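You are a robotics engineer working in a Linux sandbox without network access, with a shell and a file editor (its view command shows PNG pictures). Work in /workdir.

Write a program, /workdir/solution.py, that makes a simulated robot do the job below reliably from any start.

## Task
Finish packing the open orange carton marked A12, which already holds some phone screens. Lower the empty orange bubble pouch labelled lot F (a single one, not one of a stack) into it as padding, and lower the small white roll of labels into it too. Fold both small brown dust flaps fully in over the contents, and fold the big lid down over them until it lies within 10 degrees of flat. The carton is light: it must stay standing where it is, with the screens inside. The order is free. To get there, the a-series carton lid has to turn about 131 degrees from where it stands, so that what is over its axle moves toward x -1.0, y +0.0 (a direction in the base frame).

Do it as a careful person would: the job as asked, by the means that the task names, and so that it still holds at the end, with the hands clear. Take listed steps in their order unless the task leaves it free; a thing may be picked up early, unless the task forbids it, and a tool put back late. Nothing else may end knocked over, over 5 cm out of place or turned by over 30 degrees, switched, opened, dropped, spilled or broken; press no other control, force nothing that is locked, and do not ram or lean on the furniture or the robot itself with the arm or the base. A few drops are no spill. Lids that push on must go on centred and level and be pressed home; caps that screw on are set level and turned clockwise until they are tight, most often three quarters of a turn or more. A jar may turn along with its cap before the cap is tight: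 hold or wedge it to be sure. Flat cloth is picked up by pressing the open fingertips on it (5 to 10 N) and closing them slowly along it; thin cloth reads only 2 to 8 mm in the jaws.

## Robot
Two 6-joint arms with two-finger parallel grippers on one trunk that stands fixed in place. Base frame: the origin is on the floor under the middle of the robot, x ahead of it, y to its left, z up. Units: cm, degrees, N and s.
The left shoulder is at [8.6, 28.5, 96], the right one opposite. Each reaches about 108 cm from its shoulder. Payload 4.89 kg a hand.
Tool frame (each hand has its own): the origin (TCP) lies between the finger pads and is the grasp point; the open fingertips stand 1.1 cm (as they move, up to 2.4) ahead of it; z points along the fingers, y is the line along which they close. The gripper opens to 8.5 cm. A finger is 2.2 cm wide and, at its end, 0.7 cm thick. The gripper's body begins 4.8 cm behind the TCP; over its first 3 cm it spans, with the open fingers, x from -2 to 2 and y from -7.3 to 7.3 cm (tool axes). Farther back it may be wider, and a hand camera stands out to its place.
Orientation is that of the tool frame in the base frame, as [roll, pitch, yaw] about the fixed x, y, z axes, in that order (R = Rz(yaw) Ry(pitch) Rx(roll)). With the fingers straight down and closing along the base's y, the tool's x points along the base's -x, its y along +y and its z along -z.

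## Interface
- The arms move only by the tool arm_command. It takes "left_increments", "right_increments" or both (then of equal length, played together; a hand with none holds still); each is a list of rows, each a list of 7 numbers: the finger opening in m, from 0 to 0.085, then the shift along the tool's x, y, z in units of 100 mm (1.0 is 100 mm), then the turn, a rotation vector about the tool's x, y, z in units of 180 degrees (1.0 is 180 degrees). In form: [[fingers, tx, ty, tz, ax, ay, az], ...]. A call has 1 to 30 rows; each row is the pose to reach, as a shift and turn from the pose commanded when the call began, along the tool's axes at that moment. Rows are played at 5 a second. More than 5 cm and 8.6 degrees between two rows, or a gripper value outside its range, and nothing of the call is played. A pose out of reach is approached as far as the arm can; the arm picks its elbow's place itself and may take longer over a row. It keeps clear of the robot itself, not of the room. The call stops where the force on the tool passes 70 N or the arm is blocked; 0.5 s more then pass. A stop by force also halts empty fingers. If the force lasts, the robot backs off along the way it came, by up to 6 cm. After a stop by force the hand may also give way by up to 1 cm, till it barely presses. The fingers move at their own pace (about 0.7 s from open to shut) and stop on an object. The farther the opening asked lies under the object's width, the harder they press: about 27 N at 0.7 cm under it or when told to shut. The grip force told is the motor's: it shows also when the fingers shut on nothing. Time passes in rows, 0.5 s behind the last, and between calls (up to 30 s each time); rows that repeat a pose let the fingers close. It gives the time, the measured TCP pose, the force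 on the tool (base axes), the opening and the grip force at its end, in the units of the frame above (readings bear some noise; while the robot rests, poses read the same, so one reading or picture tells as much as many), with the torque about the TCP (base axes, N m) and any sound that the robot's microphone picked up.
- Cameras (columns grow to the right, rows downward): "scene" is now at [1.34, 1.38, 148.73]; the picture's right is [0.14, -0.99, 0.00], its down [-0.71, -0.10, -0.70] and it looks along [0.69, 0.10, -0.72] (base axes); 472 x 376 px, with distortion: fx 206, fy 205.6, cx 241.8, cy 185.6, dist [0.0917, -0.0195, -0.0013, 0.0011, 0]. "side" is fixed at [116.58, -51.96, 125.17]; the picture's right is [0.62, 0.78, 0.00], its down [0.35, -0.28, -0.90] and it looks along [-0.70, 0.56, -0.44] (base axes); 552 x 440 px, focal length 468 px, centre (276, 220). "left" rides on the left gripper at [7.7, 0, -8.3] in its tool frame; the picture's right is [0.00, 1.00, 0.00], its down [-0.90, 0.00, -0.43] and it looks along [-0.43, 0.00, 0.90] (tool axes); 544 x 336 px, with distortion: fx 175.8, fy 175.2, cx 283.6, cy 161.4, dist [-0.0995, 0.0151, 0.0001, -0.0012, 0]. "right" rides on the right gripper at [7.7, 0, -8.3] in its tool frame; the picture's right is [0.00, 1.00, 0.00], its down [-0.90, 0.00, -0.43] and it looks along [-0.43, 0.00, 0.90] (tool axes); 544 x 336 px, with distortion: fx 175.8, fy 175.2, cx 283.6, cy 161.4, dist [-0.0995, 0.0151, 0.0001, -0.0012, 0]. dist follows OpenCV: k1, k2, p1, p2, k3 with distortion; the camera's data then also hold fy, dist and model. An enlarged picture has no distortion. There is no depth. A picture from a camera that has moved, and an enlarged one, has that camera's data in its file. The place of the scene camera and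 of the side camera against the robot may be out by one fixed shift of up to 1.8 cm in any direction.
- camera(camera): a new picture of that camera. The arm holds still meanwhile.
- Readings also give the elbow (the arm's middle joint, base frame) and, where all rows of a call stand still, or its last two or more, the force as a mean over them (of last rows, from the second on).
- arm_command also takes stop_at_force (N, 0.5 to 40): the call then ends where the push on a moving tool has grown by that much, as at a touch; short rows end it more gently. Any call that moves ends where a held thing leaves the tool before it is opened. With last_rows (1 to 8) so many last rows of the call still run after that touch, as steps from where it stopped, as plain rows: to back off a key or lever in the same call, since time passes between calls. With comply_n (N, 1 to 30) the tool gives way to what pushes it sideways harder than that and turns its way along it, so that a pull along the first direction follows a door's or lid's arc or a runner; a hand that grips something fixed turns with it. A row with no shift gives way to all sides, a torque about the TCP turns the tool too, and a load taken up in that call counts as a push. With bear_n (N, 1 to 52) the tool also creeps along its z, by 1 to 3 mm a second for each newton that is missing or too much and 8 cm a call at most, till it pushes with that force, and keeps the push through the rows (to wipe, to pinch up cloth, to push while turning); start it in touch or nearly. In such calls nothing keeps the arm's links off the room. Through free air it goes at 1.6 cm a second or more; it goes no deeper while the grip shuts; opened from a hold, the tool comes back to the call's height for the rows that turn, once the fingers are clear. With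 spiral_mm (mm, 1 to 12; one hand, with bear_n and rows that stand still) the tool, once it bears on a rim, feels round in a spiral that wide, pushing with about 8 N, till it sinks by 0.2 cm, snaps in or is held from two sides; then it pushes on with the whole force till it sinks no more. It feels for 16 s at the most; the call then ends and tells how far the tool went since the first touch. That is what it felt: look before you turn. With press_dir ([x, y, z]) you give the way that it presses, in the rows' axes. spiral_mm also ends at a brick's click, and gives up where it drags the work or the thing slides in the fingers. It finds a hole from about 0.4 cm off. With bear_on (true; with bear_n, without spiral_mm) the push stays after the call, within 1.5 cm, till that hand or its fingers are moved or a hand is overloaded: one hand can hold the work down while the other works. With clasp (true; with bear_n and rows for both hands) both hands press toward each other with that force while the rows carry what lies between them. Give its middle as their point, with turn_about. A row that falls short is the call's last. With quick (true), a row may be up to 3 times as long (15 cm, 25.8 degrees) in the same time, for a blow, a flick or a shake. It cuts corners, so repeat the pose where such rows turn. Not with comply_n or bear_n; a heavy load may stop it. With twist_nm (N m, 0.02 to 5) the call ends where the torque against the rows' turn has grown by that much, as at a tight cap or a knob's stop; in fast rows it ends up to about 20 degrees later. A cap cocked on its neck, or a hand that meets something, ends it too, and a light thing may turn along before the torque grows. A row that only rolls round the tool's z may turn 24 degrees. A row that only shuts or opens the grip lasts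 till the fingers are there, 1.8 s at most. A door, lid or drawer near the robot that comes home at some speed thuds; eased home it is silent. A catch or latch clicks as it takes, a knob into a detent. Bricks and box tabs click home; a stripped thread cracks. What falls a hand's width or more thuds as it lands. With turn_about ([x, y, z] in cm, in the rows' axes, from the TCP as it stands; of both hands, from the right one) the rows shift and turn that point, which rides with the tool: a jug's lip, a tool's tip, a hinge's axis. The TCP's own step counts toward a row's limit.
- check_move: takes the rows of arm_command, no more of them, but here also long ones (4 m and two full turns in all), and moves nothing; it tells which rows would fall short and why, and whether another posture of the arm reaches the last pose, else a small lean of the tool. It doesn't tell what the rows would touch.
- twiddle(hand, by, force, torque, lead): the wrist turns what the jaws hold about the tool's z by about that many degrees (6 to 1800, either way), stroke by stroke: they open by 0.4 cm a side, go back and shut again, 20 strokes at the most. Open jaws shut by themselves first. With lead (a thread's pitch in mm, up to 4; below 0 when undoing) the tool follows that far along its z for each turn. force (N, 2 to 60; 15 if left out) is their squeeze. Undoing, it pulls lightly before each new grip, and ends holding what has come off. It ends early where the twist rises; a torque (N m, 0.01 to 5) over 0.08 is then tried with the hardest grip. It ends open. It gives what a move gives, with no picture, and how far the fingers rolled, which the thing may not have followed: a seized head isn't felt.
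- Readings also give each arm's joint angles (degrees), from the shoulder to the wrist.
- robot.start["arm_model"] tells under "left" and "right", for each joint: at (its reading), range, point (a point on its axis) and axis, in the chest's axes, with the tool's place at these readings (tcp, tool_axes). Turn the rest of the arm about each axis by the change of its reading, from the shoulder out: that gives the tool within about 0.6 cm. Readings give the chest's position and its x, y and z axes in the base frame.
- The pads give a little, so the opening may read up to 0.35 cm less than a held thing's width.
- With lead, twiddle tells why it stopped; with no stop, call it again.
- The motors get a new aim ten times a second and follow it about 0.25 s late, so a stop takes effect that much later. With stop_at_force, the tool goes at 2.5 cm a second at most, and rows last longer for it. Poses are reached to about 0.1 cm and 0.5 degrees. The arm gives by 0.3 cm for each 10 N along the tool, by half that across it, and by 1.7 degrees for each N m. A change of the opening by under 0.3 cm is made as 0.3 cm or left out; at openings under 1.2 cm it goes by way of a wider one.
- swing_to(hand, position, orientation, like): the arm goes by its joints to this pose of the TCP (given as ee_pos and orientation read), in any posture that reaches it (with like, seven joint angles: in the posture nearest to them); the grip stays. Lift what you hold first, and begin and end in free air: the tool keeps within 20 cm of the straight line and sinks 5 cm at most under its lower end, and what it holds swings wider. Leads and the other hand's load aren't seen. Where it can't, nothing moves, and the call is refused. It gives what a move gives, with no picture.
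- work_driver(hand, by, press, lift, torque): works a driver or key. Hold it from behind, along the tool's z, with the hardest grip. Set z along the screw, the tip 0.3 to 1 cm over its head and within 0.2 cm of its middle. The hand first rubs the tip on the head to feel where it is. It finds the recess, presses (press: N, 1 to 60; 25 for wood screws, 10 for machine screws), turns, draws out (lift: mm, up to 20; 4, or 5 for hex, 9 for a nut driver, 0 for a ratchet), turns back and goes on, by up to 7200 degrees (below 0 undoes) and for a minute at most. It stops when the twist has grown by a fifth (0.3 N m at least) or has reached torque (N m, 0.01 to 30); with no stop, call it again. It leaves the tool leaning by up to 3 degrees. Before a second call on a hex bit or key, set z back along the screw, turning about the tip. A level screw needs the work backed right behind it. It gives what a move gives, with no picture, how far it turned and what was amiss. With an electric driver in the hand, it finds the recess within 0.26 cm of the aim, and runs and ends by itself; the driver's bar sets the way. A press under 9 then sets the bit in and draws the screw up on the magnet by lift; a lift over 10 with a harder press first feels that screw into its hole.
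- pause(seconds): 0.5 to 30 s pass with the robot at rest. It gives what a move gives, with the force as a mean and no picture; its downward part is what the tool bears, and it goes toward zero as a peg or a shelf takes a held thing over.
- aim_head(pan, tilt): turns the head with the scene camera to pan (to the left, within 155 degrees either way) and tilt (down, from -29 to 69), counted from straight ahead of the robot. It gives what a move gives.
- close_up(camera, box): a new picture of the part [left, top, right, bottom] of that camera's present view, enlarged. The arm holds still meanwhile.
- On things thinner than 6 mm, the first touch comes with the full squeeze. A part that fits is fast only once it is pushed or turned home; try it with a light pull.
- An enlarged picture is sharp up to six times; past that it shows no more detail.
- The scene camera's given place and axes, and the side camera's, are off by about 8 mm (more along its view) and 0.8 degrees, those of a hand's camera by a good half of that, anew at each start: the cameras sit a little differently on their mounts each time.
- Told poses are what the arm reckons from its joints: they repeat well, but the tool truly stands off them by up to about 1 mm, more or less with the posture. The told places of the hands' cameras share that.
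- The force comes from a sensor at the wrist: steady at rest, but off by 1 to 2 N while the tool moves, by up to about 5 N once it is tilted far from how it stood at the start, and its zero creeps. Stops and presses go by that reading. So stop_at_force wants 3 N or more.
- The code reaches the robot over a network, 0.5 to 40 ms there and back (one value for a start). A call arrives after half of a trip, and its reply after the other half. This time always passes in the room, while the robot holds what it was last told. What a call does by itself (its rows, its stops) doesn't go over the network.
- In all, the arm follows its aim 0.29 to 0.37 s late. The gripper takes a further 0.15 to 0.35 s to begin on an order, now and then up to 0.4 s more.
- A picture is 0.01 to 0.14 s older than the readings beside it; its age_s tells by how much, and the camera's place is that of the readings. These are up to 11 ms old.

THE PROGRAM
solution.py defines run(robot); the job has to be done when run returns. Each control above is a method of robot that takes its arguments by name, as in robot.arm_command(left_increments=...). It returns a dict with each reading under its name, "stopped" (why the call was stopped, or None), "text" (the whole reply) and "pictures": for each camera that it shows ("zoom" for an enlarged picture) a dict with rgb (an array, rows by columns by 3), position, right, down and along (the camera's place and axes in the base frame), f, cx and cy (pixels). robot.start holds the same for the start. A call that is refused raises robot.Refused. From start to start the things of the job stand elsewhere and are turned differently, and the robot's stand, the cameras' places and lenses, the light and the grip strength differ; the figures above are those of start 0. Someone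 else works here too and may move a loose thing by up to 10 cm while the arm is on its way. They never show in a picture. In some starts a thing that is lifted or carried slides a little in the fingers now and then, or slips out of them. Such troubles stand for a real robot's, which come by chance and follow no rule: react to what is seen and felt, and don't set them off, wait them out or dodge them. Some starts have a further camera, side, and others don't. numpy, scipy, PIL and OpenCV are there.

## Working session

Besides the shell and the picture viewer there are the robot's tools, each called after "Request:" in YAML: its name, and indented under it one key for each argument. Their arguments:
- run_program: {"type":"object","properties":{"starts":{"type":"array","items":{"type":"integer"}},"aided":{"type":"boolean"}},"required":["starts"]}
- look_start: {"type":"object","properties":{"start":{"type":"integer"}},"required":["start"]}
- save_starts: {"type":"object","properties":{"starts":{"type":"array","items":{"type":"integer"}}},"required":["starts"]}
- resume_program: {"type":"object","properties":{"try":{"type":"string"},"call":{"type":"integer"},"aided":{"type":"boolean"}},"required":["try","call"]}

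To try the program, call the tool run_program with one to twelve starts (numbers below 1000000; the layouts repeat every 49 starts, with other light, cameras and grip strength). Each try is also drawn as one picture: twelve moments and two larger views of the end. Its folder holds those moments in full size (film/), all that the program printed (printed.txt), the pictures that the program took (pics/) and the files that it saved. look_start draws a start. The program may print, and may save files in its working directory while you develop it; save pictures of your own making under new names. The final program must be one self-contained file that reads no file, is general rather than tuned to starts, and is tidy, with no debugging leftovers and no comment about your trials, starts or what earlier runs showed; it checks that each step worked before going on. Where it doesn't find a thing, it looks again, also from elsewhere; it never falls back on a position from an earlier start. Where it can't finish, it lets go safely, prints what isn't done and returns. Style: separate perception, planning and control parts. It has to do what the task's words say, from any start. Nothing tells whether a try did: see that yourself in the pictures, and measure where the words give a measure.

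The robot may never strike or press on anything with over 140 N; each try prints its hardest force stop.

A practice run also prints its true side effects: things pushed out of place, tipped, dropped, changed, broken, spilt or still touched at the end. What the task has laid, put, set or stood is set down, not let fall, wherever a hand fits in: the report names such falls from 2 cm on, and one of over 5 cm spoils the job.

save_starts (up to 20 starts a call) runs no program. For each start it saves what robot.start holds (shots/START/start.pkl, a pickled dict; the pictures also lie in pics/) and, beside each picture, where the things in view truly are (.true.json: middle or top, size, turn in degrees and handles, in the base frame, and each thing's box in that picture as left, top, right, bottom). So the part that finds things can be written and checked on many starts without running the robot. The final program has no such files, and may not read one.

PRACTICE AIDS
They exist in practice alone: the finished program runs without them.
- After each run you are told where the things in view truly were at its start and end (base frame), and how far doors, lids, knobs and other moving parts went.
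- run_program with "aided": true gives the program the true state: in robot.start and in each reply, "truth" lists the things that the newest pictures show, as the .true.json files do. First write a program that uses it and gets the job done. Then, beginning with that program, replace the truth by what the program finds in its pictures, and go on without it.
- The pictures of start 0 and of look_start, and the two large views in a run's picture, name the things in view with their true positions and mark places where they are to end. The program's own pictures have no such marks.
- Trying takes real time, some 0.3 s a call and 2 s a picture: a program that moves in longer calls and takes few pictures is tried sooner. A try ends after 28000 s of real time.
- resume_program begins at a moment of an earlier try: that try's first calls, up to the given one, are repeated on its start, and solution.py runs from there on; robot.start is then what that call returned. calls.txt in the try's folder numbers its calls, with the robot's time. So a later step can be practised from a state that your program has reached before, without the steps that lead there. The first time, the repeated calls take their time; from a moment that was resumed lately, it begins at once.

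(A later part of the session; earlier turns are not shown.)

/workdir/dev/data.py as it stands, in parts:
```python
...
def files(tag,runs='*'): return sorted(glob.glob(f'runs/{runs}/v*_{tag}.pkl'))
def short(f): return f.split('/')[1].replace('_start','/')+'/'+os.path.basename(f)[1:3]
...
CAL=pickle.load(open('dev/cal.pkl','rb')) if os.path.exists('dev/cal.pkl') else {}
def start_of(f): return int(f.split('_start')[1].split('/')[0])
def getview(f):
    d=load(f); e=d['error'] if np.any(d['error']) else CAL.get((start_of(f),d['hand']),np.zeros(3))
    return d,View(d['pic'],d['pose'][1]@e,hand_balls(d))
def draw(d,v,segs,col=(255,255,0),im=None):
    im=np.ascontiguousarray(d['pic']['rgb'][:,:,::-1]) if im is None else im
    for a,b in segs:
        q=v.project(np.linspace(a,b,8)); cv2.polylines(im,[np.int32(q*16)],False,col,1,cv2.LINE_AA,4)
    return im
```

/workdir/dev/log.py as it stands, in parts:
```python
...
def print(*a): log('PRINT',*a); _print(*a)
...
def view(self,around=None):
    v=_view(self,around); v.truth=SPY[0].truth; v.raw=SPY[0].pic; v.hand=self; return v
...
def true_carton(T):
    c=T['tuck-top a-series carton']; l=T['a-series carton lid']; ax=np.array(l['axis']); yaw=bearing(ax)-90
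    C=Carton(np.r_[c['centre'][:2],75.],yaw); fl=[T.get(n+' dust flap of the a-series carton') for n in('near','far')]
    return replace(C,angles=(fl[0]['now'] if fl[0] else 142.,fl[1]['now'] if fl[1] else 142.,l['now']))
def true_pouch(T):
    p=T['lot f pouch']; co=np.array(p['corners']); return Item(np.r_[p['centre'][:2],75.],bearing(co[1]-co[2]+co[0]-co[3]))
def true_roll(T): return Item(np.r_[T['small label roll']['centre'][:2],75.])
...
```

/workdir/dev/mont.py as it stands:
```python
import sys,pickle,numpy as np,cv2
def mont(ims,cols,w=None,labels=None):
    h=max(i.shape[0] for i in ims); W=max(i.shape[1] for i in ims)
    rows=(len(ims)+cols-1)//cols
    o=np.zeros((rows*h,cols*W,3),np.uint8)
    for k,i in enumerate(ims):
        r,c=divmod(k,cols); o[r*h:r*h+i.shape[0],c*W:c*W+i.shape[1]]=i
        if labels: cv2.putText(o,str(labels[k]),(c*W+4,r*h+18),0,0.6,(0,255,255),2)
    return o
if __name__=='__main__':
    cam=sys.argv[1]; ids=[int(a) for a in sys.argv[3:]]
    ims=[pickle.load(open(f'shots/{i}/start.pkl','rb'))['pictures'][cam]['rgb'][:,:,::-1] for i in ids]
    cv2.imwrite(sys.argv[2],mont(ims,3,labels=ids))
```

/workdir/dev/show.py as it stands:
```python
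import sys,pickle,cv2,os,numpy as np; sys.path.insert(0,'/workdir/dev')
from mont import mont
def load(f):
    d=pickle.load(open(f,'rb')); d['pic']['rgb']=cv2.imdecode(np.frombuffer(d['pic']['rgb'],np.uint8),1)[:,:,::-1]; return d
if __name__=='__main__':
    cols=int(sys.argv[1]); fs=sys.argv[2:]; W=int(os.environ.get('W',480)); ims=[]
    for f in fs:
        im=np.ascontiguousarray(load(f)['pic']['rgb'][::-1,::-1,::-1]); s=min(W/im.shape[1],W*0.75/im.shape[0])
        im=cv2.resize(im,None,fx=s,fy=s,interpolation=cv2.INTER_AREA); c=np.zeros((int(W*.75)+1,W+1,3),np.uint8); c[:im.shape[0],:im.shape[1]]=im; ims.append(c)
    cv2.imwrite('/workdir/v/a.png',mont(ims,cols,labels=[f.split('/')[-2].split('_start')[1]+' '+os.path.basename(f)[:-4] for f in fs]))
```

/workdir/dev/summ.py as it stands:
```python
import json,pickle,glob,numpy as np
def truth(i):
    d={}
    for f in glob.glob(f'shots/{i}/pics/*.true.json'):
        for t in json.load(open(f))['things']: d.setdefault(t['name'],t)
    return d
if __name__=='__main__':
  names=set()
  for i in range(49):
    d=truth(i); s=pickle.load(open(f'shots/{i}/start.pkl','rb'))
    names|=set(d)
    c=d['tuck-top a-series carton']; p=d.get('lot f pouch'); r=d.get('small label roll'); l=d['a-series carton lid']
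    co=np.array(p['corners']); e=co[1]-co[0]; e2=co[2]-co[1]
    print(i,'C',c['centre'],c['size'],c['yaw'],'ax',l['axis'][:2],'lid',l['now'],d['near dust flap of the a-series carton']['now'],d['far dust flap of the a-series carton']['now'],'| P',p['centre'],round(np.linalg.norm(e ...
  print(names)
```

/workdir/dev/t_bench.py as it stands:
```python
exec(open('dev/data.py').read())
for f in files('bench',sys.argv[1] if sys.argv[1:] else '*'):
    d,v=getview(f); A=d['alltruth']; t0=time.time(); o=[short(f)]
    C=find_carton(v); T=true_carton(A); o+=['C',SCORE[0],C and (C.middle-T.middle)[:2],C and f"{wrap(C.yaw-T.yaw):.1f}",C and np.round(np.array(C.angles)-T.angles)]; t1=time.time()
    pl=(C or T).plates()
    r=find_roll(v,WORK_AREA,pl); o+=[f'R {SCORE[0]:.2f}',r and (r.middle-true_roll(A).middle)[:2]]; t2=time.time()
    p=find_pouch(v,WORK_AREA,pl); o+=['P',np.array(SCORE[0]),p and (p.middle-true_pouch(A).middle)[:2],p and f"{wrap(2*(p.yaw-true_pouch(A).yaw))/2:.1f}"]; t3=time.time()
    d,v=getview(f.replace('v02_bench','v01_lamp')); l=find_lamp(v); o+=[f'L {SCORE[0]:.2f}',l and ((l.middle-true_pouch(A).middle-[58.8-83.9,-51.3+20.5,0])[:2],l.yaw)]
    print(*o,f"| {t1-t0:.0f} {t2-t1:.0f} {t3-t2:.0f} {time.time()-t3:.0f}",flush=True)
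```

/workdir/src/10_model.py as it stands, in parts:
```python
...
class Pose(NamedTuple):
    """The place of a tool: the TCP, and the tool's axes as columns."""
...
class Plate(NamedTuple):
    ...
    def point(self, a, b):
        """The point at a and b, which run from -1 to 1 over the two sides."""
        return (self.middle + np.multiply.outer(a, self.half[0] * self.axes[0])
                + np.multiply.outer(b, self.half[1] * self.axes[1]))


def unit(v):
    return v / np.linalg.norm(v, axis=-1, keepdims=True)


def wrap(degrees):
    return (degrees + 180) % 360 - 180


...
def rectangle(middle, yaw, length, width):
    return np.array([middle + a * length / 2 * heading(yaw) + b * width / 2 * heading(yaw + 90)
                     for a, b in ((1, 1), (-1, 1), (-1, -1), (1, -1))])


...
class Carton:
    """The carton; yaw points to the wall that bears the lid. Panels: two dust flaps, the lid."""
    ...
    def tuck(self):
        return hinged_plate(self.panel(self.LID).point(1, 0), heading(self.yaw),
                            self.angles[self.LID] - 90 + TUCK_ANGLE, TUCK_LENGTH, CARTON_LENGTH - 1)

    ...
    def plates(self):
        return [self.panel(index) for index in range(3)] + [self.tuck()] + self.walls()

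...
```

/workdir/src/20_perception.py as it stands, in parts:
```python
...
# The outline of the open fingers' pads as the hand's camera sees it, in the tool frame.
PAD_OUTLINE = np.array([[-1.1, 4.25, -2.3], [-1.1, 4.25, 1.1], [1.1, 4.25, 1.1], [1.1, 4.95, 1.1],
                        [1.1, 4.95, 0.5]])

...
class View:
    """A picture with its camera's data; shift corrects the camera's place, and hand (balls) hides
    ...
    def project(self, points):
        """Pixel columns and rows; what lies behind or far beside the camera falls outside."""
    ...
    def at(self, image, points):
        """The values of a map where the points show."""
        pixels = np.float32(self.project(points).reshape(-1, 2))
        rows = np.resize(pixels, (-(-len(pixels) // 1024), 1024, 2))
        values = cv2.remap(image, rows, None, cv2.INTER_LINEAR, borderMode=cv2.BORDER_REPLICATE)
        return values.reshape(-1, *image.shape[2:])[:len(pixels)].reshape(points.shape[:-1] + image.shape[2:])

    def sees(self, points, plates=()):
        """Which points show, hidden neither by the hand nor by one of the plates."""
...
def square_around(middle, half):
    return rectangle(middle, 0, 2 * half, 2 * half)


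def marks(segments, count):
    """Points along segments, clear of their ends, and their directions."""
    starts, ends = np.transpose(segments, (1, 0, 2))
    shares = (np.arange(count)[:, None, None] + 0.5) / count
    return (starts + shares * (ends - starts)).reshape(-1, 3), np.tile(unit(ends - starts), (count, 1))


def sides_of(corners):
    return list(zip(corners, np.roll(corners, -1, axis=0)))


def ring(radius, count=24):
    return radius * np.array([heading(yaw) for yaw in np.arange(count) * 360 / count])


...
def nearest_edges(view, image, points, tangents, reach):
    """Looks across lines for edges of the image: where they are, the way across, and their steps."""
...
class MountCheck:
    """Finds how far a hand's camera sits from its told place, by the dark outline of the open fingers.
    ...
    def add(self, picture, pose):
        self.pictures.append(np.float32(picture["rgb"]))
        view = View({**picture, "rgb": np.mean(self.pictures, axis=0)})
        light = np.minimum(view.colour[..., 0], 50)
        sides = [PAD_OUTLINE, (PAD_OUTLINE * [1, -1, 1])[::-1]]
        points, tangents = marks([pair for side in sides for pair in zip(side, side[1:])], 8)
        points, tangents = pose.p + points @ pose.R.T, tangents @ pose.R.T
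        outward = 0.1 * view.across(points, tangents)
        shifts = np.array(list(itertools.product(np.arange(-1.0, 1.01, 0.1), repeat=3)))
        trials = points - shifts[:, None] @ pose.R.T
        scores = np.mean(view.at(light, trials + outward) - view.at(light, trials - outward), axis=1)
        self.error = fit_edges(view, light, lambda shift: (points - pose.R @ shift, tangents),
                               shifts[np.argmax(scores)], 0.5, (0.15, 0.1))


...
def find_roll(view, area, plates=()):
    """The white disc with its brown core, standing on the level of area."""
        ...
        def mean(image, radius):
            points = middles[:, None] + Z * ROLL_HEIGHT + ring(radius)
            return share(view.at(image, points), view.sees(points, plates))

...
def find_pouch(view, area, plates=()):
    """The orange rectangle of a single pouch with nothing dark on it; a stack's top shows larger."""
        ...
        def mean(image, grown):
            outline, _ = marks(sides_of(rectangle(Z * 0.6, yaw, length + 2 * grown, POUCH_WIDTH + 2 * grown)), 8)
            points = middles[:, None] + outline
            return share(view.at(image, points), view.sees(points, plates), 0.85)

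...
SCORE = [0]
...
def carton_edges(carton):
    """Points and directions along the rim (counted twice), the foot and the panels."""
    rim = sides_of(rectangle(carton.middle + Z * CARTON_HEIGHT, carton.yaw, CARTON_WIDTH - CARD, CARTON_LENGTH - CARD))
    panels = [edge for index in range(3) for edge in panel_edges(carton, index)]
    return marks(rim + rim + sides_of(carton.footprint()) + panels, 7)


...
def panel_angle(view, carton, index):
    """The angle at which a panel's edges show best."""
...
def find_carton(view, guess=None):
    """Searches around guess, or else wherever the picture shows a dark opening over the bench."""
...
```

```bash
cd /workdir && sed -i 's/np.arange(-1.0, 1.01, 0.1), repeat=3/np.arange(-1.4, 1.41, 0.1), repeat=3/' src/20_perception.py && cat > dev/fshape.py <<'E'
exec(open('dev/data.py').read())
GT=pickle.load(open('dev/gt.pkl','rb')); pics=[]
for i in range(49):
    s=pickle.load(open(f'shots/{i}/start.pkl','rb'))
    for c in('left','right'): pics.append((s['pictures'][c],Pose(np.array(s[c+'_ee_pos']),Rotation.from_euler('xyz',s[c+'_orientation'],degrees=True).as_matrix()),None))
for f in files('lamp'):
    d=load(f); k=(start_of(f),'left')
    if k in GT: pics.append((d['pic'],Pose(*d['pose']),GT[k]))
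def outline(h):
    xf,xn,yi,yo,zt=h; return np.array([[xf,yi,-2.2],[xf,yi,zt],[xn,yi,zt],[xn,yo,zt],[xn,yo,zt-.55]])
def pts(h):
    O=outline(h); return marks([pair for side in (O,(O*[1,-1,1])[::-1]) for pair in zip(side,side[1:])],8)
h=np.array([-1.0,1.1,4.27,4.95,1.15])
for it in range(2):
    PAD_OUTLINE=outline(h); obs=[]
    for pic,pose,gt in pics:
        m=MountCheck(); m.add(pic,pose); v=View(pic); p,t=pts(h); light=np.minimum(v.colour[...,0],50)
        fo,ac,st=nearest_edges(v,light,pose.p+(p-m.error)@pose.R.T,t@pose.R.T,0.12)
        if np.mean(st>6)<0.85: continue
        obs.append(((v.position-pose.p)@pose.R,unit(np.cross(np.cross(fo-v.position,ac),fo-v.position))@pose.R,st>6,gt,m.error))
    def one(o,h):
        c,N,ok,gt,e=o; P=pts(h)[0]-c
        f=lambda q: np.r_[(np.sum(((P-q[:3])@Rotation.from_rotvec(np.radians(q[3:])).as_matrix())*N,1)*ok)/0.03, (q-gt)/[.07,.07,.07,.15,.15,.15] if gt is not None else q/[.35,.35,.35,.3,.3,.3]]
        s=least_squares(f,np.r_[e,0,0,0],loss='soft_l1'); return s
    def allres(h): return np.concatenate([(lambda r: np.sign(r)*np.sqrt(2*(np.sqrt(1+r*r)-1)))(one(o,h).fun) for o in obs])
    s=least_squares(allres,h,diff_step=2e-3,max_nfev=5); h=s.x; Q=np.array([one(o,h).x for o in obs]); print(len(obs),np.round(h,3).tolist(),np.median(np.abs(s.fun))*0.03,Q.mean(0),Q.std(0))
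for o in obs:
    if o[3] is not None: print(o[4],o[3])
E
python3 dev/fshape.py
```

```text
80 [-0.991, 0.962, 4.352, 5.11, 1.154] 0.01249392263521538 [ 0.16  0.01 -0.17 -0.06  0.01 -0.1 ] [0.3  0.27 0.5  0.27 0.28 0.57]
80 [-1.014, 0.931, 4.378, 5.149, 1.186] 0.011150902434492314 [ 0.19  0.01 -0.18 -0.05 -0.05 -0.07] [0.3  0.25 0.5  0.26 0.27 0.47]
[-0.44  0.07  0.29] [-0.35  0.05  0.18  0.14 -0.36 -0.33]
[ 0.04  0.51 -0.45] [ 0.18  0.4  -0.4  -0.42 -0.19 -0.14]
[ 0.17  0.45 -0.37] [ 0.31  0.32 -0.33 -0.57 -0.55  0.35]
[ 0.1   0.01 -0.65] [-0.01 -0.05 -0.55  0.11  0.23  0.13]
[0.23 0.35 0.2 ] [-0.    0.27  0.    0.03  0.36 -0.07]
[-0.17  0.03 -0.32] [-0.02  0.18 -0.3  -0.21 -0.62  0.03]
[-0.53 -0.04  1.33] [-0.55 -0.04  1.03 -0.08 -0.05  0.16]
[-0.28 -0.06 -0.63] [-0.19 -0.26 -0.37 -0.38 -0.61 -0.45]
[0.02 0.02 0.4 ] [-0.01 -0.02  0.28 -0.08 -0.22 -0.12]
[-0.18 -0.   -0.33] [-0.02  0.18 -0.3  -0.21 -0.62  0.03]
[-0.1   0.52  0.33] [-0.12  0.47  0.22 -0.32 -0.4  -0.09]
[ 0.61 -0.27 -0.27] [ 0.64 -0.26 -0.36  0.16  0.06  0.19]
[0.63 0.51 0.17] [0.57 0.58 0.05 0.13 0.1  0.06]
[-0.16  0.04  0.08] [-0.15  0.13  0.15  0.15 -0.27 -0.16]
```

```bash
cd /workdir && python3 - <<'E'
s=open('src/20_perception.py').read()
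s=s.replace("        light = np.minimum(view.colour[..., 0], 50)\n","        light = np.ascontiguousarray(view.colour[..., 0])\n")
s=s.replace("        scores = np.mean(view.at(light, trials + outward) - view.at(light, trials - outward), axis=1)\n","        outside, inside = (np.minimum(view.at(light, trials + side * outward), 50) for side in (1, -1))\n        scores = np.mean(outside - inside, axis=1)\n")
open('src/20_perception.py','w').write(s)
s=open('dev/fshape.py').read()
s=s.replace("light=np.minimum(v.colour[...,0],50)","light=np.ascontiguousarray(v.colour[...,0])").replace("h=np.array([-1.0,1.1,4.27,4.95,1.15])","h=np.array([-1.05,1.05,4.27,5.0,1.15])")
s=s.replace("q/[.35,.35,.35,.3,.3,.3]]","q/[.35,.35,.35,.3,.3,.3]*2]").replace("/0.03, (q","/0.06, (q").replace("s=least_squares(f,np.r_[e,0,0,0],loss='soft_l1')","s=least_squares(lambda q:(lambda r: np.r_[np.tanh(r[:-6]),r[-6:]])(f(q)),np.r_[e,0,0,0],xtol=1e-10,ftol=1e-10)").replace("(lambda r: np.sign(r)*np.sqrt(2*(np.sqrt(1+r*r)-1)))(one(o,h).fun)","one(o,h).fun").replace("*0.03,Q","*0.06,Q").replace("max_nfev=5","max_nfev=8")
s+="\nE_=np.array([o[4] for o in obs]); print(E_.mean(0),E_.std(0))"
open('dev/fshape.py','w').write(s)
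E
python3 dev/fshape.py
```

```text
84 [-0.951, 0.99, 4.27, 5.063, 1.092] 0.011865252395288847 [ 0.06  0.04 -0.06 -0.02 -0.04 -0.01] [0.29 0.24 0.47 0.12 0.17 0.11]
81 [-0.969, 0.963, 4.276, 5.076, 1.123] 0.011240939707955935 [ 0.07  0.03 -0.07 -0.02 -0.04 -0.01] [0.31 0.24 0.47 0.12 0.18 0.11]
[-0.51  0.07  0.28] [-0.35  0.05  0.18  0.14 -0.36 -0.33]
[-0.04  0.5  -0.45] [ 0.18  0.4  -0.4  -0.42 -0.19 -0.14]
[ 0.06  0.43 -0.35] [ 0.31  0.32 -0.33 -0.57 -0.55  0.35]
[ 0.01  0.01 -0.64] [-0.01 -0.05 -0.55  0.11  0.23  0.13]
[0.14 0.35 0.2 ] [-0.    0.27  0.    0.03  0.36 -0.07]
[-0.25  0.03 -0.29] [-0.02  0.18 -0.3  -0.21 -0.62  0.03]
[-0.61 -0.04  1.33] [-0.55 -0.04  1.03 -0.08 -0.05  0.16]
[-0.36 -0.06 -0.61] [-0.19 -0.26 -0.37 -0.38 -0.61 -0.45]
[-0.06  0.02  0.41] [-0.01 -0.02  0.28 -0.08 -0.22 -0.12]
[-0.26 -0.   -0.3 ] [-0.02  0.18 -0.3  -0.21 -0.62  0.03]
[-0.19  0.51  0.33] [-0.12  0.47  0.22 -0.32 -0.4  -0.09]
[ 0.5  -0.29 -0.27] [ 0.64 -0.26 -0.36  0.16  0.06  0.19]
[0.52 0.49 0.19] [0.57 0.58 0.05 0.13 0.1  0.06]
[-0.24  0.04  0.1 ] [-0.15  0.13  0.15  0.15 -0.27 -0.16]
[ 0.07  0.03 -0.08] [0.32 0.26 0.5 ]
```

```bash
cd /workdir && python3 - <<'E'
s=open('src/20_perception.py').read()
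s=s.replace('''PAD_OUTLINE = np.array([[-1.1, 4.25, -2.3], [-1.1, 4.25, 1.1], [1.1, 4.25, 1.1], [1.1, 4.95, 1.1],
                        [1.1, 4.95, 0.5]])''','''PAD_OUTLINE = np.array([[-0.97, 4.26, -2.2], [-0.97, 4.26, 1.11], [0.97, 4.26, 1.11], [0.97, 5.06, 1.11],
                        [0.97, 5.06, 0.55]])''')
open('src/20_perception.py','w').write(s)
E
cat > dev/mkcal.py <<'E'
exec(open('dev/data.py').read())
C={}; GT=pickle.load(open('dev/gt.pkl','rb'))
for f in files('lamp'):
    d=load(f); m=MountCheck(); m.add(d['pic'],Pose(*d['pose'])); i=start_of(f); C[i,'left']=m.error
    if i<49:
        s=pickle.load(open(f'shots/{i}/start.pkl','rb')); m=MountCheck(); m.add(s['pictures']['right'],Pose(np.array(s['right_ee_pos']),Rotation.from_euler('xyz',s['right_orientation'],degrees=True).as_matrix())); C[i,'right']=m.error
pickle.dump(C,open('dev/cal.pkl','wb'))
E
python3 dev/mkcal.py; python3 dev/t_bench.py | cut -c1-170
cat > dev/t_near.py <<'E'
exec(open('dev/data.py').read())
runs=sys.argv[2] if sys.argv[2:] else '*'
rng=np.random.default_rng(0)
for f in files(sys.argv[1],runs):
    d,v=getview(f); A=d['alltruth']; T=true_carton(A); o=[short(f),d['hand'][0]+('' if (start_of(f),d['hand']) in CAL or np.any(d['error']) else '?')]
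    if sys.argv[1]=='carton':
        g=Carton(T.middle+np.r_[rng.normal(size=2)*.5,0],T.yaw+rng.normal(),tuple(140. if a>90 else 0. for a in T.angles)); C=find_carton(v,g)
        o+=[SCORE[0],C and (C.middle-T.middle)[:2],C and f"{wrap(C.yaw-T.yaw):.1f}",C and np.round(np.array(C.angles)-T.angles),C and np.round(np.array([panel_angle(v,C,k) for k in range(3)])-T.angles),np.round(T.angles)]
    elif sys.argv[1]=='roll':
        R0=true_roll(A).middle; r=find_roll(v,square_around(R0,12),T.plates()); o+=[f'{SCORE[0]:.2f}',r and (r.middle-R0)[:2]]
    else:
        P0=true_pouch(A); p=find_pouch(v,square_around(P0.middle,12),T.plates()); o+=[np.array(SCORE[0]),p and (p.middle-P0.middle)[:2],p and f"{wrap(2*(p.yaw-P0.yaw))/2:.1f}",np.round(P0.middle-v.position)]
    print(*o,flush=True)
E
python3 dev/t_near.py roll | paste - - -;python3 dev/t_near.py pouch
```

```text
015/0/02 C [0.37 0.31 0.36 0.38] [0.02 0.2 ] -0.7 [-9. -6.  4.] R 0.86 [-0.29  0.29] P [ 0.77 18.19  9.03] [-0.42  0.06] -0.6 L 0.86 (array([ 0.4, -0.7]), 0) | 1 0 1 1
016/1/02 C [0.36 0.32 0.37 0.27] [ 0.19 -0.36] -0.1 [ -2. -14.  -3.] R 0.98 [ 0.05 -0.26] P [ 0.81 18.38  9.23] [ 0.01 -0.54] -0.4 L 0.81 (array([-1.4,  0.5]), 0) | 1 0 2
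016/20/02 C [0.38 0.34 0.37 0.36] [-0.46 -0.19] 0.4 [  1. -22.   4.] R 0.89 [-0.2  -0.29] P [ 0.8  18.31  9.15] [-0.31 -0.43] 0.6 L 0.87 (array([-1. ,  0.3]), 0) | 1 0 1 
016/35/02 C [0.3  0.32 0.32 0.22] [0.27 0.15] 0.6 [-9.  3. -0.] R 0.87 [0.36 0.03] P [ 0.55 18.16  9.34] [-1.13 -5.67] -0.6 L 0.76 (array([-0.2, -0.1]), 0) | 1 0 1 1
016/4/02 C [0.4  0.24 0.41 0.42] [0.31 0.08] -0.4 [ 2.  0. -6.] R 0.92 [0.17 0.06] P [ 0.73 18.28  9.07] [ 0.22 -0.07] -0.2 L 0.78 (array([-0.2, -0.5]), 0) | 1 0 1 1
016/7/02 C [0.43 0.43 0.34 0.3 ] [0.02 0.03] -0.2 [-6.  2.  0.] R 0.87 [ 0.12 -0.08] P [ 0.78 18.28  9.15] [ 0.08 -0.21] 0.2 L 0.85 (array([-0.4, -0.1]), 0) | 1 0 1 1
017/140/02 C [0.34 0.4  0.38 0.31] [-0.29 -0.27] -0.2 [  4. -11.   4.] R 0.87 [-0.62 -0.2 ] P [ 0.74 18.24  9.  ] [-0.81 -0.45] -0.3 L 0.78 (array([ 1. , -1.5]), 0) | 1 0
017/179/02 C [0.4  0.31 0.41 0.31] [0.03 0.03] -0.2 [ 2. -9.  0.] R 0.93 [-0.17 -0.  ] P [ 0.81 18.31  9.18] [-0.28 -0.16] -0.3 L 0.83 (array([-0.6,  0.1]), 0) | 1 0 1 1
017/44/02 C [0.21 0.21 0.23 0.11] [-0.66 -0.25] -0.4 [ 3.  1. -1.] R 0.59 [-0.47 -0.09] P [ 0.4  18.18  9.81] None None L 0.73 (array([-1. ,  0.1]), 0) | 1 0 1 1
017/45/02 C [0.33 0.3  0.05 0.22] [-0.69 -0.37] -0.3 [ 7.  2. -1.] R 0.88 [-0.36 -0.31] P [ 0.8  18.26  9.12] [-0.58 -0.53] -0.1 L 0.78 (array([-1.2,  0.1]), 0) | 1 0 1 1
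017/53/02 C [0.35 0.36 0.34 0.28] [-0.35 -0.27] -0.3 [ 3. -6. -1.] R 0.95 [-0.34 -0.25] P [ 0.75 18.23  8.99] [-0.6  -0.37] -0.0 L 0.76 (array([-1. , -0.1]), 0) | 1 0 1 1
017/57/02 C [0.4  0.38 0.41 0.29] [0.33 0.04] 0.5 [ 2. -3. -4.] R 0.81 [0.34 0.16] P [ 0.69 18.18  8.99] [0.39 0.02] -0.1 L 0.78 (array([-0.2, -0.3]), 0) | 1 0 1 1
017/62/02 C [0.41 0.4  0.3  0.3 ] [0.25 0.11] 0.2 [ 3. -6. -2.] R 0.94 [ 0.15 -0.01] P [ 0.74 18.39  9.27] [ 0.25 -0.13] -0.0 L 0.87 (array([-0. , -0.5]), 0) | 1 0 1 1
017/96/02 C [0.38 0.37 0.38 0.28] [0.07 0.07] 0.0 [ 2. -8. -1.] R 0.85 [-0.25  0.12] P [ 0.77 18.24  9.13] [-0.29 -0.11] -0.2 L 0.87 (array([-0.6, -0.1]), 0) | 1 0 1 1
015/0/04 l 0.90 [-0.07  0.  ]	016/1/04 l 0.25 None	016/1/05 r 0.98 [-0.07  0.05]
016/20/04 l 0.90 [-0.06  0.04]	016/35/04 l 0.95 [0.04 0.01]	016/4/04 l 0.96 [-0.1   0.08]
016/4/05 l 0.94 [-0.08  0.1 ]	016/4/06 l 0.95 [-0.06  0.09]	016/4/07 l 0.96 [-0.1   0.09]
016/4/08 l 0.95 [-0.1   0.11]	016/4/09 l 0.95 [-0.11  0.11]	016/7/04 l 0.90 [ 0.01 -0.06]
017/140/04 l 0.94 [-0.2 -0. ]	017/179/04 r? 0.99 [-0.47 -0.16]	017/44/04 r 0.96 [ 0.1  -0.04]
017/44/05 r 0.98 [ 0.08 -0.02]	017/45/04 l 0.93 [-0.24  0.  ]	017/53/04 l 0.98 [0.08 0.09]
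017/53/05 r? 0.99 [0.04 0.18]	017/53/06 r? 0.99 [-0.02  0.18]	017/57/04 r? 0.89 [ 0.9  -0.64]
017/62/04 r? 0.97 [-0.26 -0.13]	017/96/04 l 0.96 [-0.07 -0.1 ]	017/96/05 l 0.91 [-0.02 -0.06]
015/0/06 r [ 0.82 18.2   9.17] [-0.18 -0.05] -0.4 [  6. -10. -15.]
015/0/07 l [ 0.84 18.19  9.24] [-0.14 -0.13] -0.3 [  9.  -3. -18.]
016/1/07 l [ 0.81 18.15  9.23] [-0.13 -0.28] -0.4 [ 10.  -3. -17.]
016/20/06 l [ 0.9  18.18  9.23] [-0.24 -0.36] 0.5 [  9.  -3. -19.]
016/35/06 r [ 0.71 18.13  9.1 ] [-0.1  -0.19] -0.6 [ 10.  -6. -14.]
016/35/07 r [ 0.84 18.15  9.38] [ 0.   -0.16] -0.1 [ -6.   2. -22.]
016/7/06 l [ 0.81 18.21  9.26] [-0.08 -0.36] 0.1 [  9.  -2. -16.]
017/140/06 r? [ 0.63 18.36  8.97] [ 0.14 -0.21] -0.3 [ 15.  -9. -14.]
017/140/07 l [ 0.86 18.13  9.22] [-0.35 -0.26] -0.4 [  9.  -2. -18.]
017/179/06 l [ 0.85 18.13  9.2 ] [-0.23 -0.22] -0.3 [  9.  -2. -17.]
017/45/06 r [ 0.83 18.27  9.2 ] [-0.14 -0.13] -0.6 [  8.  -8. -15.]
017/45/07 l [ 0.85 18.12  9.43] [ 0.07 -0.01] 0.2 [ -4.   1. -23.]
017/53/08 r? [ 0.74 18.31  9.24] [ 0.14 -0.18] -0.2 [ 10.  -6. -15.]
017/53/09 r? [ 0.83 18.21  9.3 ] [-0.   -0.08] -0.1 [  9.  -3. -18.]
017/57/06 r? [ 0.6  17.46  9.6 ] [0.91 0.09] -0.8 [ 15.  -8. -14.]
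017/57/07 l [ 0.78 18.03  9.2 ] [-0.15 -0.21] 0.3 [ 10.  -2. -18.]
017/62/06 l [ 0.79 18.18  9.21] [-0.15 -0.26] 0.0 [  9.  -3. -17.]
017/96/07 r? [ 0.75 18.5   9.21] [-0.36  0.01] -0.6 [ 15.  -9. -14.]
017/96/08 l [ 0.82 18.27  9.33] [-0.24 -0.29] -0.3 [  9.  -2. -18.]
```

```bash
cd /workdir && cat > dev/ov3.py <<'E'
exec(open('dev/data.py').read())
ims=[]
for f in sys.argv[1:]:
    d,v=getview(f); A=d['alltruth']; T=true_carton(A); im=np.ascontiguousarray(d['pic']['rgb'][:,:,::-1])
    if 'pouch' in f:
        co=np.array(A['lot f pouch']['corners']); print(co.tolist(),A['lot f pouch']['centre'])
        p=find_pouch(v,square_around(true_pouch(A).middle,12),T.plates()); draw(d,v,sides_of(co),(255,255,0),im)
        if p: draw(d,v,sides_of(rectangle(p.middle+Z*.4,p.yaw,18.2,9.4)),(0,255,0),im)
    else: draw(d,v,sides_of(true_roll(A).middle+Z*3.6+ring(4)),(255,255,0),im)
    im[v.free<.5]//=2; ims.append(cv2.resize(np.ascontiguousarray(im[::-1,::-1]),None,fx=1.2,fy=1.2,interpolation=cv2.INTER_CUBIC))
cv2.imwrite('v/a.png',mont(ims,2))
E
python3 dev/ov3.py runs/016_start1/v04_roll.pkl runs/016_start20/v06_pouch.pkl runs/017_start57/v06_pouch.pkl runs/017_start45/v07_pouch.pkl
```

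```text
[[85.8, -8.1, 75.4], [76.7, -5.7, 75.4], [72.0, -23.3, 75.4], [81.1, -25.7, 75.4]] [78.9, -15.5, 75.4]
[[95.8, -13.1, 75.4], [86.7, -10.7, 75.4], [82.0, -28.3, 75.4], [91.1, -30.7, 75.4]] [88.9, -20.5, 75.4]
[[81.9, -13.2, 75.4], [72.8, -10.6, 75.4], [67.8, -28.1, 75.4], [76.8, -30.7, 75.4]] [74.9, -20.5, 75.4]
```

View /workdir/v/a.png

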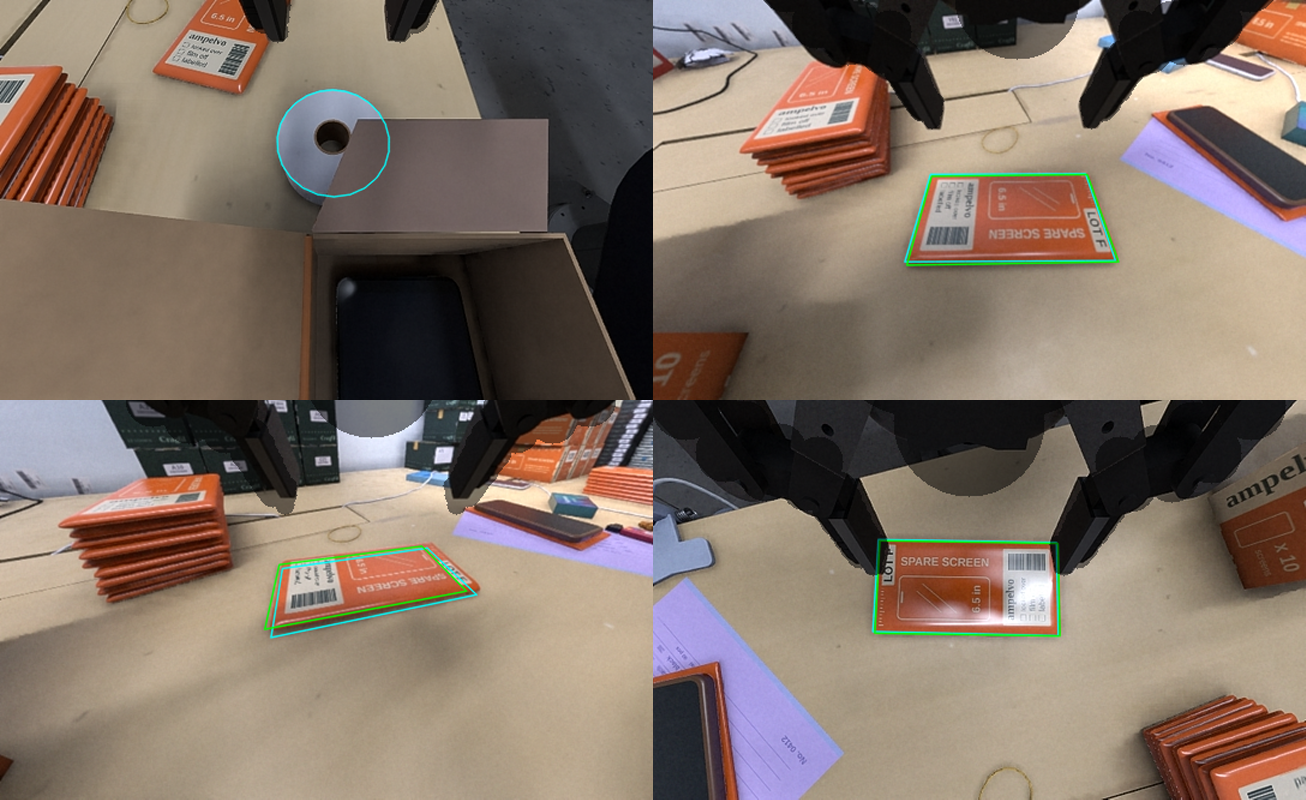

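```bash
cd /workdir && sed -i 's/^POUCH_NEAR, POUCH_FAR = .*/POUCH_NEAR, POUCH_FAR = 0.15, 0.5/' src/20_perception.py && cat > dev/x.py <<'E'
exec(open('dev/data.py').read())
d,v=getview('runs/016_start1/v04_roll.pkl'); A=d['alltruth']; T=true_carton(A); R0=true_roll(A).middle
for r in (.7,1.8,3.4,4.7):
    P=R0+Z*3.6+ring(r); print(r,np.round(v.at(v.white,P),1),v.sees(P,T.plates()).astype(int))
print(v.at(np.float32(d['pic']['rgb']),R0+Z*3.6+ring(2.6,8)))
E
python3 dev/x.py; python3 dev/t_near.py carton | cut -c1-150
```

```text
0.7 [0. 0. 0. 0. 0. 0. 0. 0. 0. 0. 0. 0. 0. 0. 0. 0. 0. 0. 0. 0. 0. 0. 0. 0.] [0 0 0 0 0 0 0 0 0 0 0 0 0 0 0 0 0 0 0 0 0 0 0 0]
1.8 [1.  1.  1.  1.  1.  1.  1.  0.5 0.  0.  0.  0.  0.  0.  1.  1.  1.  1.  1.  1.  1.  1.  1.  1. ] [1 1 1 1 0 0 0 0 0 0 0 0 0 0 0 0 1 1 1 1 1 1 1 1]
3.4 [1.  1.  0.9 0.7 0.8 0.7 0.  0.  0.  0.  0.  0.  0.  0.  1.  1.  1.  1.  1.  1.  1.  1.  1.  1. ] [1 1 1 1 1 0 0 0 0 0 0 0 0 0 1 1 1 1 1 1 1 1 1 1]
4.7 [0. 0. 0. 0. 0. 0. 0. 0. 0. 0. 0. 0. 0. 0. 0. 0. 0. 0. 0. 0. 0. 0. 0. 0.] [1 1 1 1 1 1 0 0 0 0 0 0 0 0 1 1 1 1 1 1 1 1 1 1]
[[115.02 122.02 141.  ]
 [107.75 113.72 131.72]
 [104.05 105.05 119.19]
 [ 94.05  82.72  79.04]
 [ 90.    79.25  76.62]
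 [143.41 152.23 172.41]
 [157.62 165.86 188.38]
 [134.84 143.02 162.19]]
015/0/03 l [0.32] [0.07 0.07] -0.2 [ 6.  5. -4.] [-72. -72.   1.] [142. 142. 135.]
015/0/05 l [0.33] [-0.02  0.14] -0.6 [-2.  1. -2.] [ -72.  -74. -140.] [142. 142. 136.]
015/0/08 l [0.43] [0.24 0.11] -0.3 [ 6.  6. -4.] [-72. -72.   0.] [142. 142. 136.]
015/0/09 l [0.38] [-0.08  0.06] -0.3 [-2.  1. -1.] [   3. -144. -140.] [ -5. 142. 136.]
015/0/10 l [0.42] [-0.08  0.13] -0.5 [-2. -2. -1.] [   5.    5. -140.] [ -5.  -5. 136.]
015/0/11 l [0.22] [ 0.52 -0.16] 0.4 [ 7. 11. -4.] [ 9.  7. -8.] [-5. -5.  4.]
016/1/03 l [0.36] [ 0.12 -0.07] -0.3 [ 2.  5. -4.] [-70. -72.   1.] [142. 142. 135.]
016/1/06 r [0.34] [ 0.11 -0.08] 0.2 [-1.  5. -2.] [ -72.  -72. -139.] [142. 142. 135.]
016/1/08 l [0.41] [ 0.33 -0.14] -0.1 [ 6.  8. -6.] [  -6.  -72. -140.] [142. 142. 136.]
016/1/09 l [0.42] [ 0.11 -0.2 ] -0.1 [  9. -11.  -3.] [   1.  -72. -140.] [ -5. 142. 136.]
016/1/10 l [0.42] [ 0.31 -0.09] -0.2 [ 6.  6. -4.] [   7.    9. -136.] [ -5.  -5. 136.]
016/1/11 l [0.25] [ 0.58 -0.43] 0.4 [ 8. 12. -4.] [ 7.  5. -8.] [-5. -5.  4.]
016/20/03 l [0.33] [-0.14 -0.14] 0.8 [ 3.  5. -0.] [-116.  -70. -141.] [142. 142. 135.]
016/20/05 l [0.32] [ 0.02 -0.14] 0.6 [ 5.  8. -3.] [ -74.  -72. -141.] [142. 142. 135.]
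016/20/07 l [0.42] [ 0.21 -0.12] 0.6 [-4.  6. -5.] [ -74.  -72. -142.] [142. 142. 136.]
016/20/08 l [0.4] [-0.12 -0.17] 0.6 [-9.  4. -2.] [   3.  -72. -140.] [ -5. 142. 136.]
016/20/09 l [0.41] [-0.2  -0.15] 0.5 [ 9.  2. -0.] [   5.    5. -138.] [ -5.  -5. 136.]
016/20/10 l [0.27] [ 0.5  -0.44] 1.3 [ 6.  9. -4.] [ 5.  1. -6.] [-5. -5.  4.]
016/35/03 l [0.4] [-0.18  0.08] -0.0 [ 6.  1. -1.] [-100. -122.    1.] [142. 142. 135.]
016/35/05 l [0.43] [-0.17  0.13] -0.1 [ 7. 18. -2.] [-100.  -74.   -2.] [142. 142. 136.]
016/35/08 r [0.44] [-0.13  0.09] -0.6 [ 6. -6. -1.] [-124.  -74.   -2.] [142. 142. 136.]
016/35/09 r [0.3] [0.15 0.16] -0.0 [ 6. -3. -0.] [  63.  -42. -142.] [ -5. 142. 136.]
016/35/10 l [0.46] [0.09 0.3 ] 0.7 [ -0. -16.   4.] [  1.  -1. -60.] [ -5.  -5. 136.]
016/35/11 l [0.27] [0.14 0.07] 0.5 [ 9. 22.  2.] [11. 13. 74.] [-5. -5.  4.]
016/4/03 l [0.32] [0.19 0.07] 0.1 [-6.  4. -1.] [-72. -70.   1.] [142. 142. 135.]
016/7/03 l [0.38] [-0.09 -0.12] -0.5 [ 2.  2. -1.] [-72. -74.   1.] [142. 142. 135.]
016/7/05 l [0.42] [-0.13  0.11] -0.8 [-1. -1. -3.] [-74. -66.   0.] [142. 142. 136.]
016/7/07 l [0.42] [-0.12  0.23] -0.8 [ 6.  0. -4.] [-74. -66.   0.] [142. 142. 136.]
016/7/08 l [0.43] [ 0.04 -0.04] -0.0 [-5.  2. -2.] [  -1.  -74. -140.] [ -5. 142. 136.]
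016/7/09 l [0.46] [-0.02 -0.02] -0.3 [-3.  4. -2.] [   3.   71. -140.] [ -5.  -5. 136.]
016/7/10 l [0.26] [0.32 0.41] 0.8 [ 7. 11. -4.] [ 7.  9. -6.] [-5. -5.  4.]
017/140/03 l [0.32] [-0.06 -0.15] -0.2 [-2.  7. -1.] [-72. -72.   3.] [142. 142. 135.]
017/140/05 l [0.32] [-0.07 -0.17] -0.2 [ 7.  0. -3.] [-72. -72.   0.] [142. 142. 136.]
017/140/08 l [0.36] [ 0.18 -0.11] 0.5 [4. 6. 1.] [  14.  -72. -140.] [142. 142. 136.]
017/140/09 l [0.39] [-0.23 -0.09] -0.5 [ 9.  2. -1.] [   3. -144. -140.] [ -5. 142. 136.]
017/140/10 l [0.41] [-0.09 -0.11] -0.5 [-10.   6.  -1.] [  -1.   73. -140.] [ -5.  -5. 136.]
017/140/11 l [0.27] [ 0.36 -0.39] 0.4 [ 6.  9. -4.] [ 7.  5. -8.] [-5. -5.  4.]
017/179/03 l [0.3] [-0.07  0.08] -0.5 [ 2.  1. -2.] [ -72.  -74. -139.] [142. 142. 135.]
017/179/05 r? [0.31] [-0.57 -0.05] 0.3 [ 1.  5. -6.] [ -72.  -72. -135.] [142. 142. 135.]
017/179/07 l [0.35] [0.23 0.02] 0.2 [-12.   6.  -5.] [ -74.  -70. -142.] [142. 142. 136.]
017/179/08 l [0.4] [-0.1  -0.02] -0.1 [ 9.  1. -2.] [   3. -144. -140.] [ -5. 142. 136.]
017/179/09 l [0.44] [-0.11 -0.03] -0.2 [-3. -2. -1.] [   3.    3. -140.] [ -5.  -5. 136.]
017/179/10 l [0.26] [ 0.44 -0.35] 0.7 [ 7. 10. -4.] [ 7.  5. -6.] [-5. -5.  4.]
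017/44/03 l [0.42] [-0.42 -0.12] -0.4 [ 1.  1. -4.] [  10.   10. -141.] [142. 142. 135.]
017/44/06 r [0.44] [-0.34 -0.2 ] 0.1 [ 6.  3. -9.] [-72.   8. -11.] [142. 142. 135.]
017/45/03 l [0.33] [-0.05  0.17] -0.2 [ 8. -3. -2.] [-66. -78.  -3.] [142. 142. 135.]
017/45/05 l [0.35] [-0.14  0.21] -0.0 [ 8. -1. -2.] [-66. -78.  -3.] [142. 142. 135.]
017/45/08 l [0.43] [-0.19  0.19] -0.1 [10. -4. -2.] [-66. -76.  -6.] [142. 142. 136.]
017/45/09 l [0.41] [-0.15  0.39] 0.7 [10. -4. -0.] [  99. -142.    0.] [ -5. 142. 136.]
017/45/10 l [0.49] [-0.11  0.37] 0.7 [10.  2.  1.] [99.  5.  0.] [ -5.  -5. 136.]
017/45/11 l [0.32] [-0.43  0.25] -0.1 [13. 11.  0.] [103.   7.  -2.] [-5. -5.  4.]
017/53/03 l [0.35] [-0.01 -0.1 ] -0.1 [ 5.  4. -2.] [-74. -72.   3.] [142. 142. 135.]
017/53/07 r? [0.37] [0.2 0.1] 0.0 [ 5.  5. -4.] [ -76.  -74. -142.] [142. 142. 136.]
017/53/10 r? [0.37] [0.15 0.05] 0.3 [ -1. -22.  -4.] [ -76.  -70. -140.] [142. 142. 136.]
017/53/11 l [0.43] [-0.16 -0.09] -0.4 [-3. -3. -1.] [   3.  -76. -140.] [ -5. 142. 136.]
017/53/12 l [0.41] [ 0.09 -0.1 ] -0.2 [ 3.  3. -2.] [9. 7. 0.] [ -5.  -5. 136.]
017/53/13 l [0.26] [ 0.36 -0.37] 0.7 [ 6. 10. -4.] [ 7.  7. -6.] [-5. -5.  4.]
017/57/03 l [0.32] [0.17 0.03] 0.4 [-1.  6. -4.] [ -74.  -70. -141.] [142. 142. 135.]
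017/57/05 r? [0.28] [0.6  0.11] -0.8 [-16. -12.  -9.] [-68. -74.  -7.] [142. 142. 135.]
017/57/08 l [0.37] [0.29 0.18] -0.4 [ 7. -4. -5.] [ -70.    6. -140.] [142. 142. 136.]
017/57/09 l [0.41] [0.11 0.03] -0.2 [-8. -8.  2.] [   3.  -74. -142.] [ -5. 142. 136.]
017/57/10 l [0.41] [0.43 0.09] 0.1 [ 3.  2. -5.] [   3.    3. -138.] [ -5.  -5. 136.]
017/57/11 l [0.25] [ 0.61 -0.19] 1.2 [ 7. 10. -4.] [ 5.  5. -4.] [-5. -5.  4.]
017/62/03 l [0.34] [ 0.15 -0.08] 0.2 [ 2.  4. -4.] [ -74.  -72. -139.] [142. 142. 135.]
017/62/05 r? [0.32] [ 0.16 -0.08] 0.0 [-11. -10.   1.] [ -74.  -76. -141.] [142. 142. 135.]
017/62/07 l [0.4] [ 0.31 -0.01] 0.1 [ 5.  5. -4.] [ -74.  -72. -142.] [142. 142. 136.]
017/62/08 l [0.43] [ 0.11 -0.06] 0.2 [ -4. -10.  -3.] [   1.  -72. -140.] [ -5. 142. 136.]
017/62/09 l [0.43] [ 0.09 -0.02] 0.2 [-8. -5. -3.] [   1.   -1. -140.] [ -5.  -5. 136.]
017/62/10 l [0.27] [ 0.56 -0.34] 1.0 [ 7. 10. -4.] [ 7.  3. -6.] [-5. -5.  4.]
017/96/03 l [0.33] [-0.13 -0.03] -0.2 [ 6.  5. -3.] [ -72.  -72. -139.] [142. 142. 135.]
017/96/06 l [0.32] [-0.12 -0.05] -0.3 [ 6.  8. -4.] [ -72.  -72. -139.] [142. 142. 135.]
017/96/09 l [0.36] [ 0.12 -0.  ] 0.5 [ 6.  6. -2.] [-134.  -72. -140.] [142. 142. 136.]
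017/96/10 l [0.39] [-0.03 -0.08] -0.2 [-16. -12.  -3.] [   3.  -76. -140.] [ -5. 142. 136.]
017/96/11 l [0.45] [-0.05 -0.03] -0.3 [ 1. -5. -3.] [   5.   73. -140.] [ -5.  -5. 136.]
017/96/12 l [0.25] [ 0.45 -0.37] 0.5 [ 7. 11. -5.] [ 7. 11. -8.] [-5. -5.  4.]
```

```bash
cd /workdir && cat > dev/ov4.py <<'E'
exec(open('dev/data.py').read())
GT=pickle.load(open('dev/gt.pkl','rb')); ims=[]
for f in sys.argv[1:]:
    d,v=getview(f); A=d['alltruth']; T=true_carton(A); g=GT[start_of(f),d['hand']]; R=d['pose'][1]
    v=View(d['pic'],R@g[:3]); v.axes=(R@Rotation.from_rotvec(np.radians(g[3:])).as_matrix()@R.T@v.axes.T).T
    k=2.3; im=cv2.resize(np.ascontiguousarray(d['pic']['rgb'][:,:,::-1]),None,fx=k,fy=k,interpolation=cv2.INTER_CUBIC)
    P,_=carton_edges(T); P=np.vstack([P,marks(sides_of(T.tuck().point(np.array([-1, 1, 1, -1]), np.array([-1, -1, 1, 1]))),7)[0]]); P=P[v.sees(P,T.plates())]; Q=(v.project(P)+.5)*k-.5
    for q in Q: cv2.circle(im,np.int32(q*16).tolist(),22,(255,255,0),-1,cv2.LINE_AA,4)
    a,b=np.maximum(Q.min(0)-15,0).astype(int),(Q.max(0)+15).astype(int); ims.append(np.ascontiguousarray(im[a[1]:b[1],a[0]:b[0]][::-1,::-1]))
H=max(i.shape[0] for i in ims); cv2.imwrite('v/a.png',np.hstack([np.pad(i,((0,H-i.shape[0]),(0,4),(0,0))) for i in ims]))
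E
python3 dev/ov4.py runs/017_start96/v03_carton.pkl runs/017_start96/v12_carton.pkl
```

```text
(no output)
```

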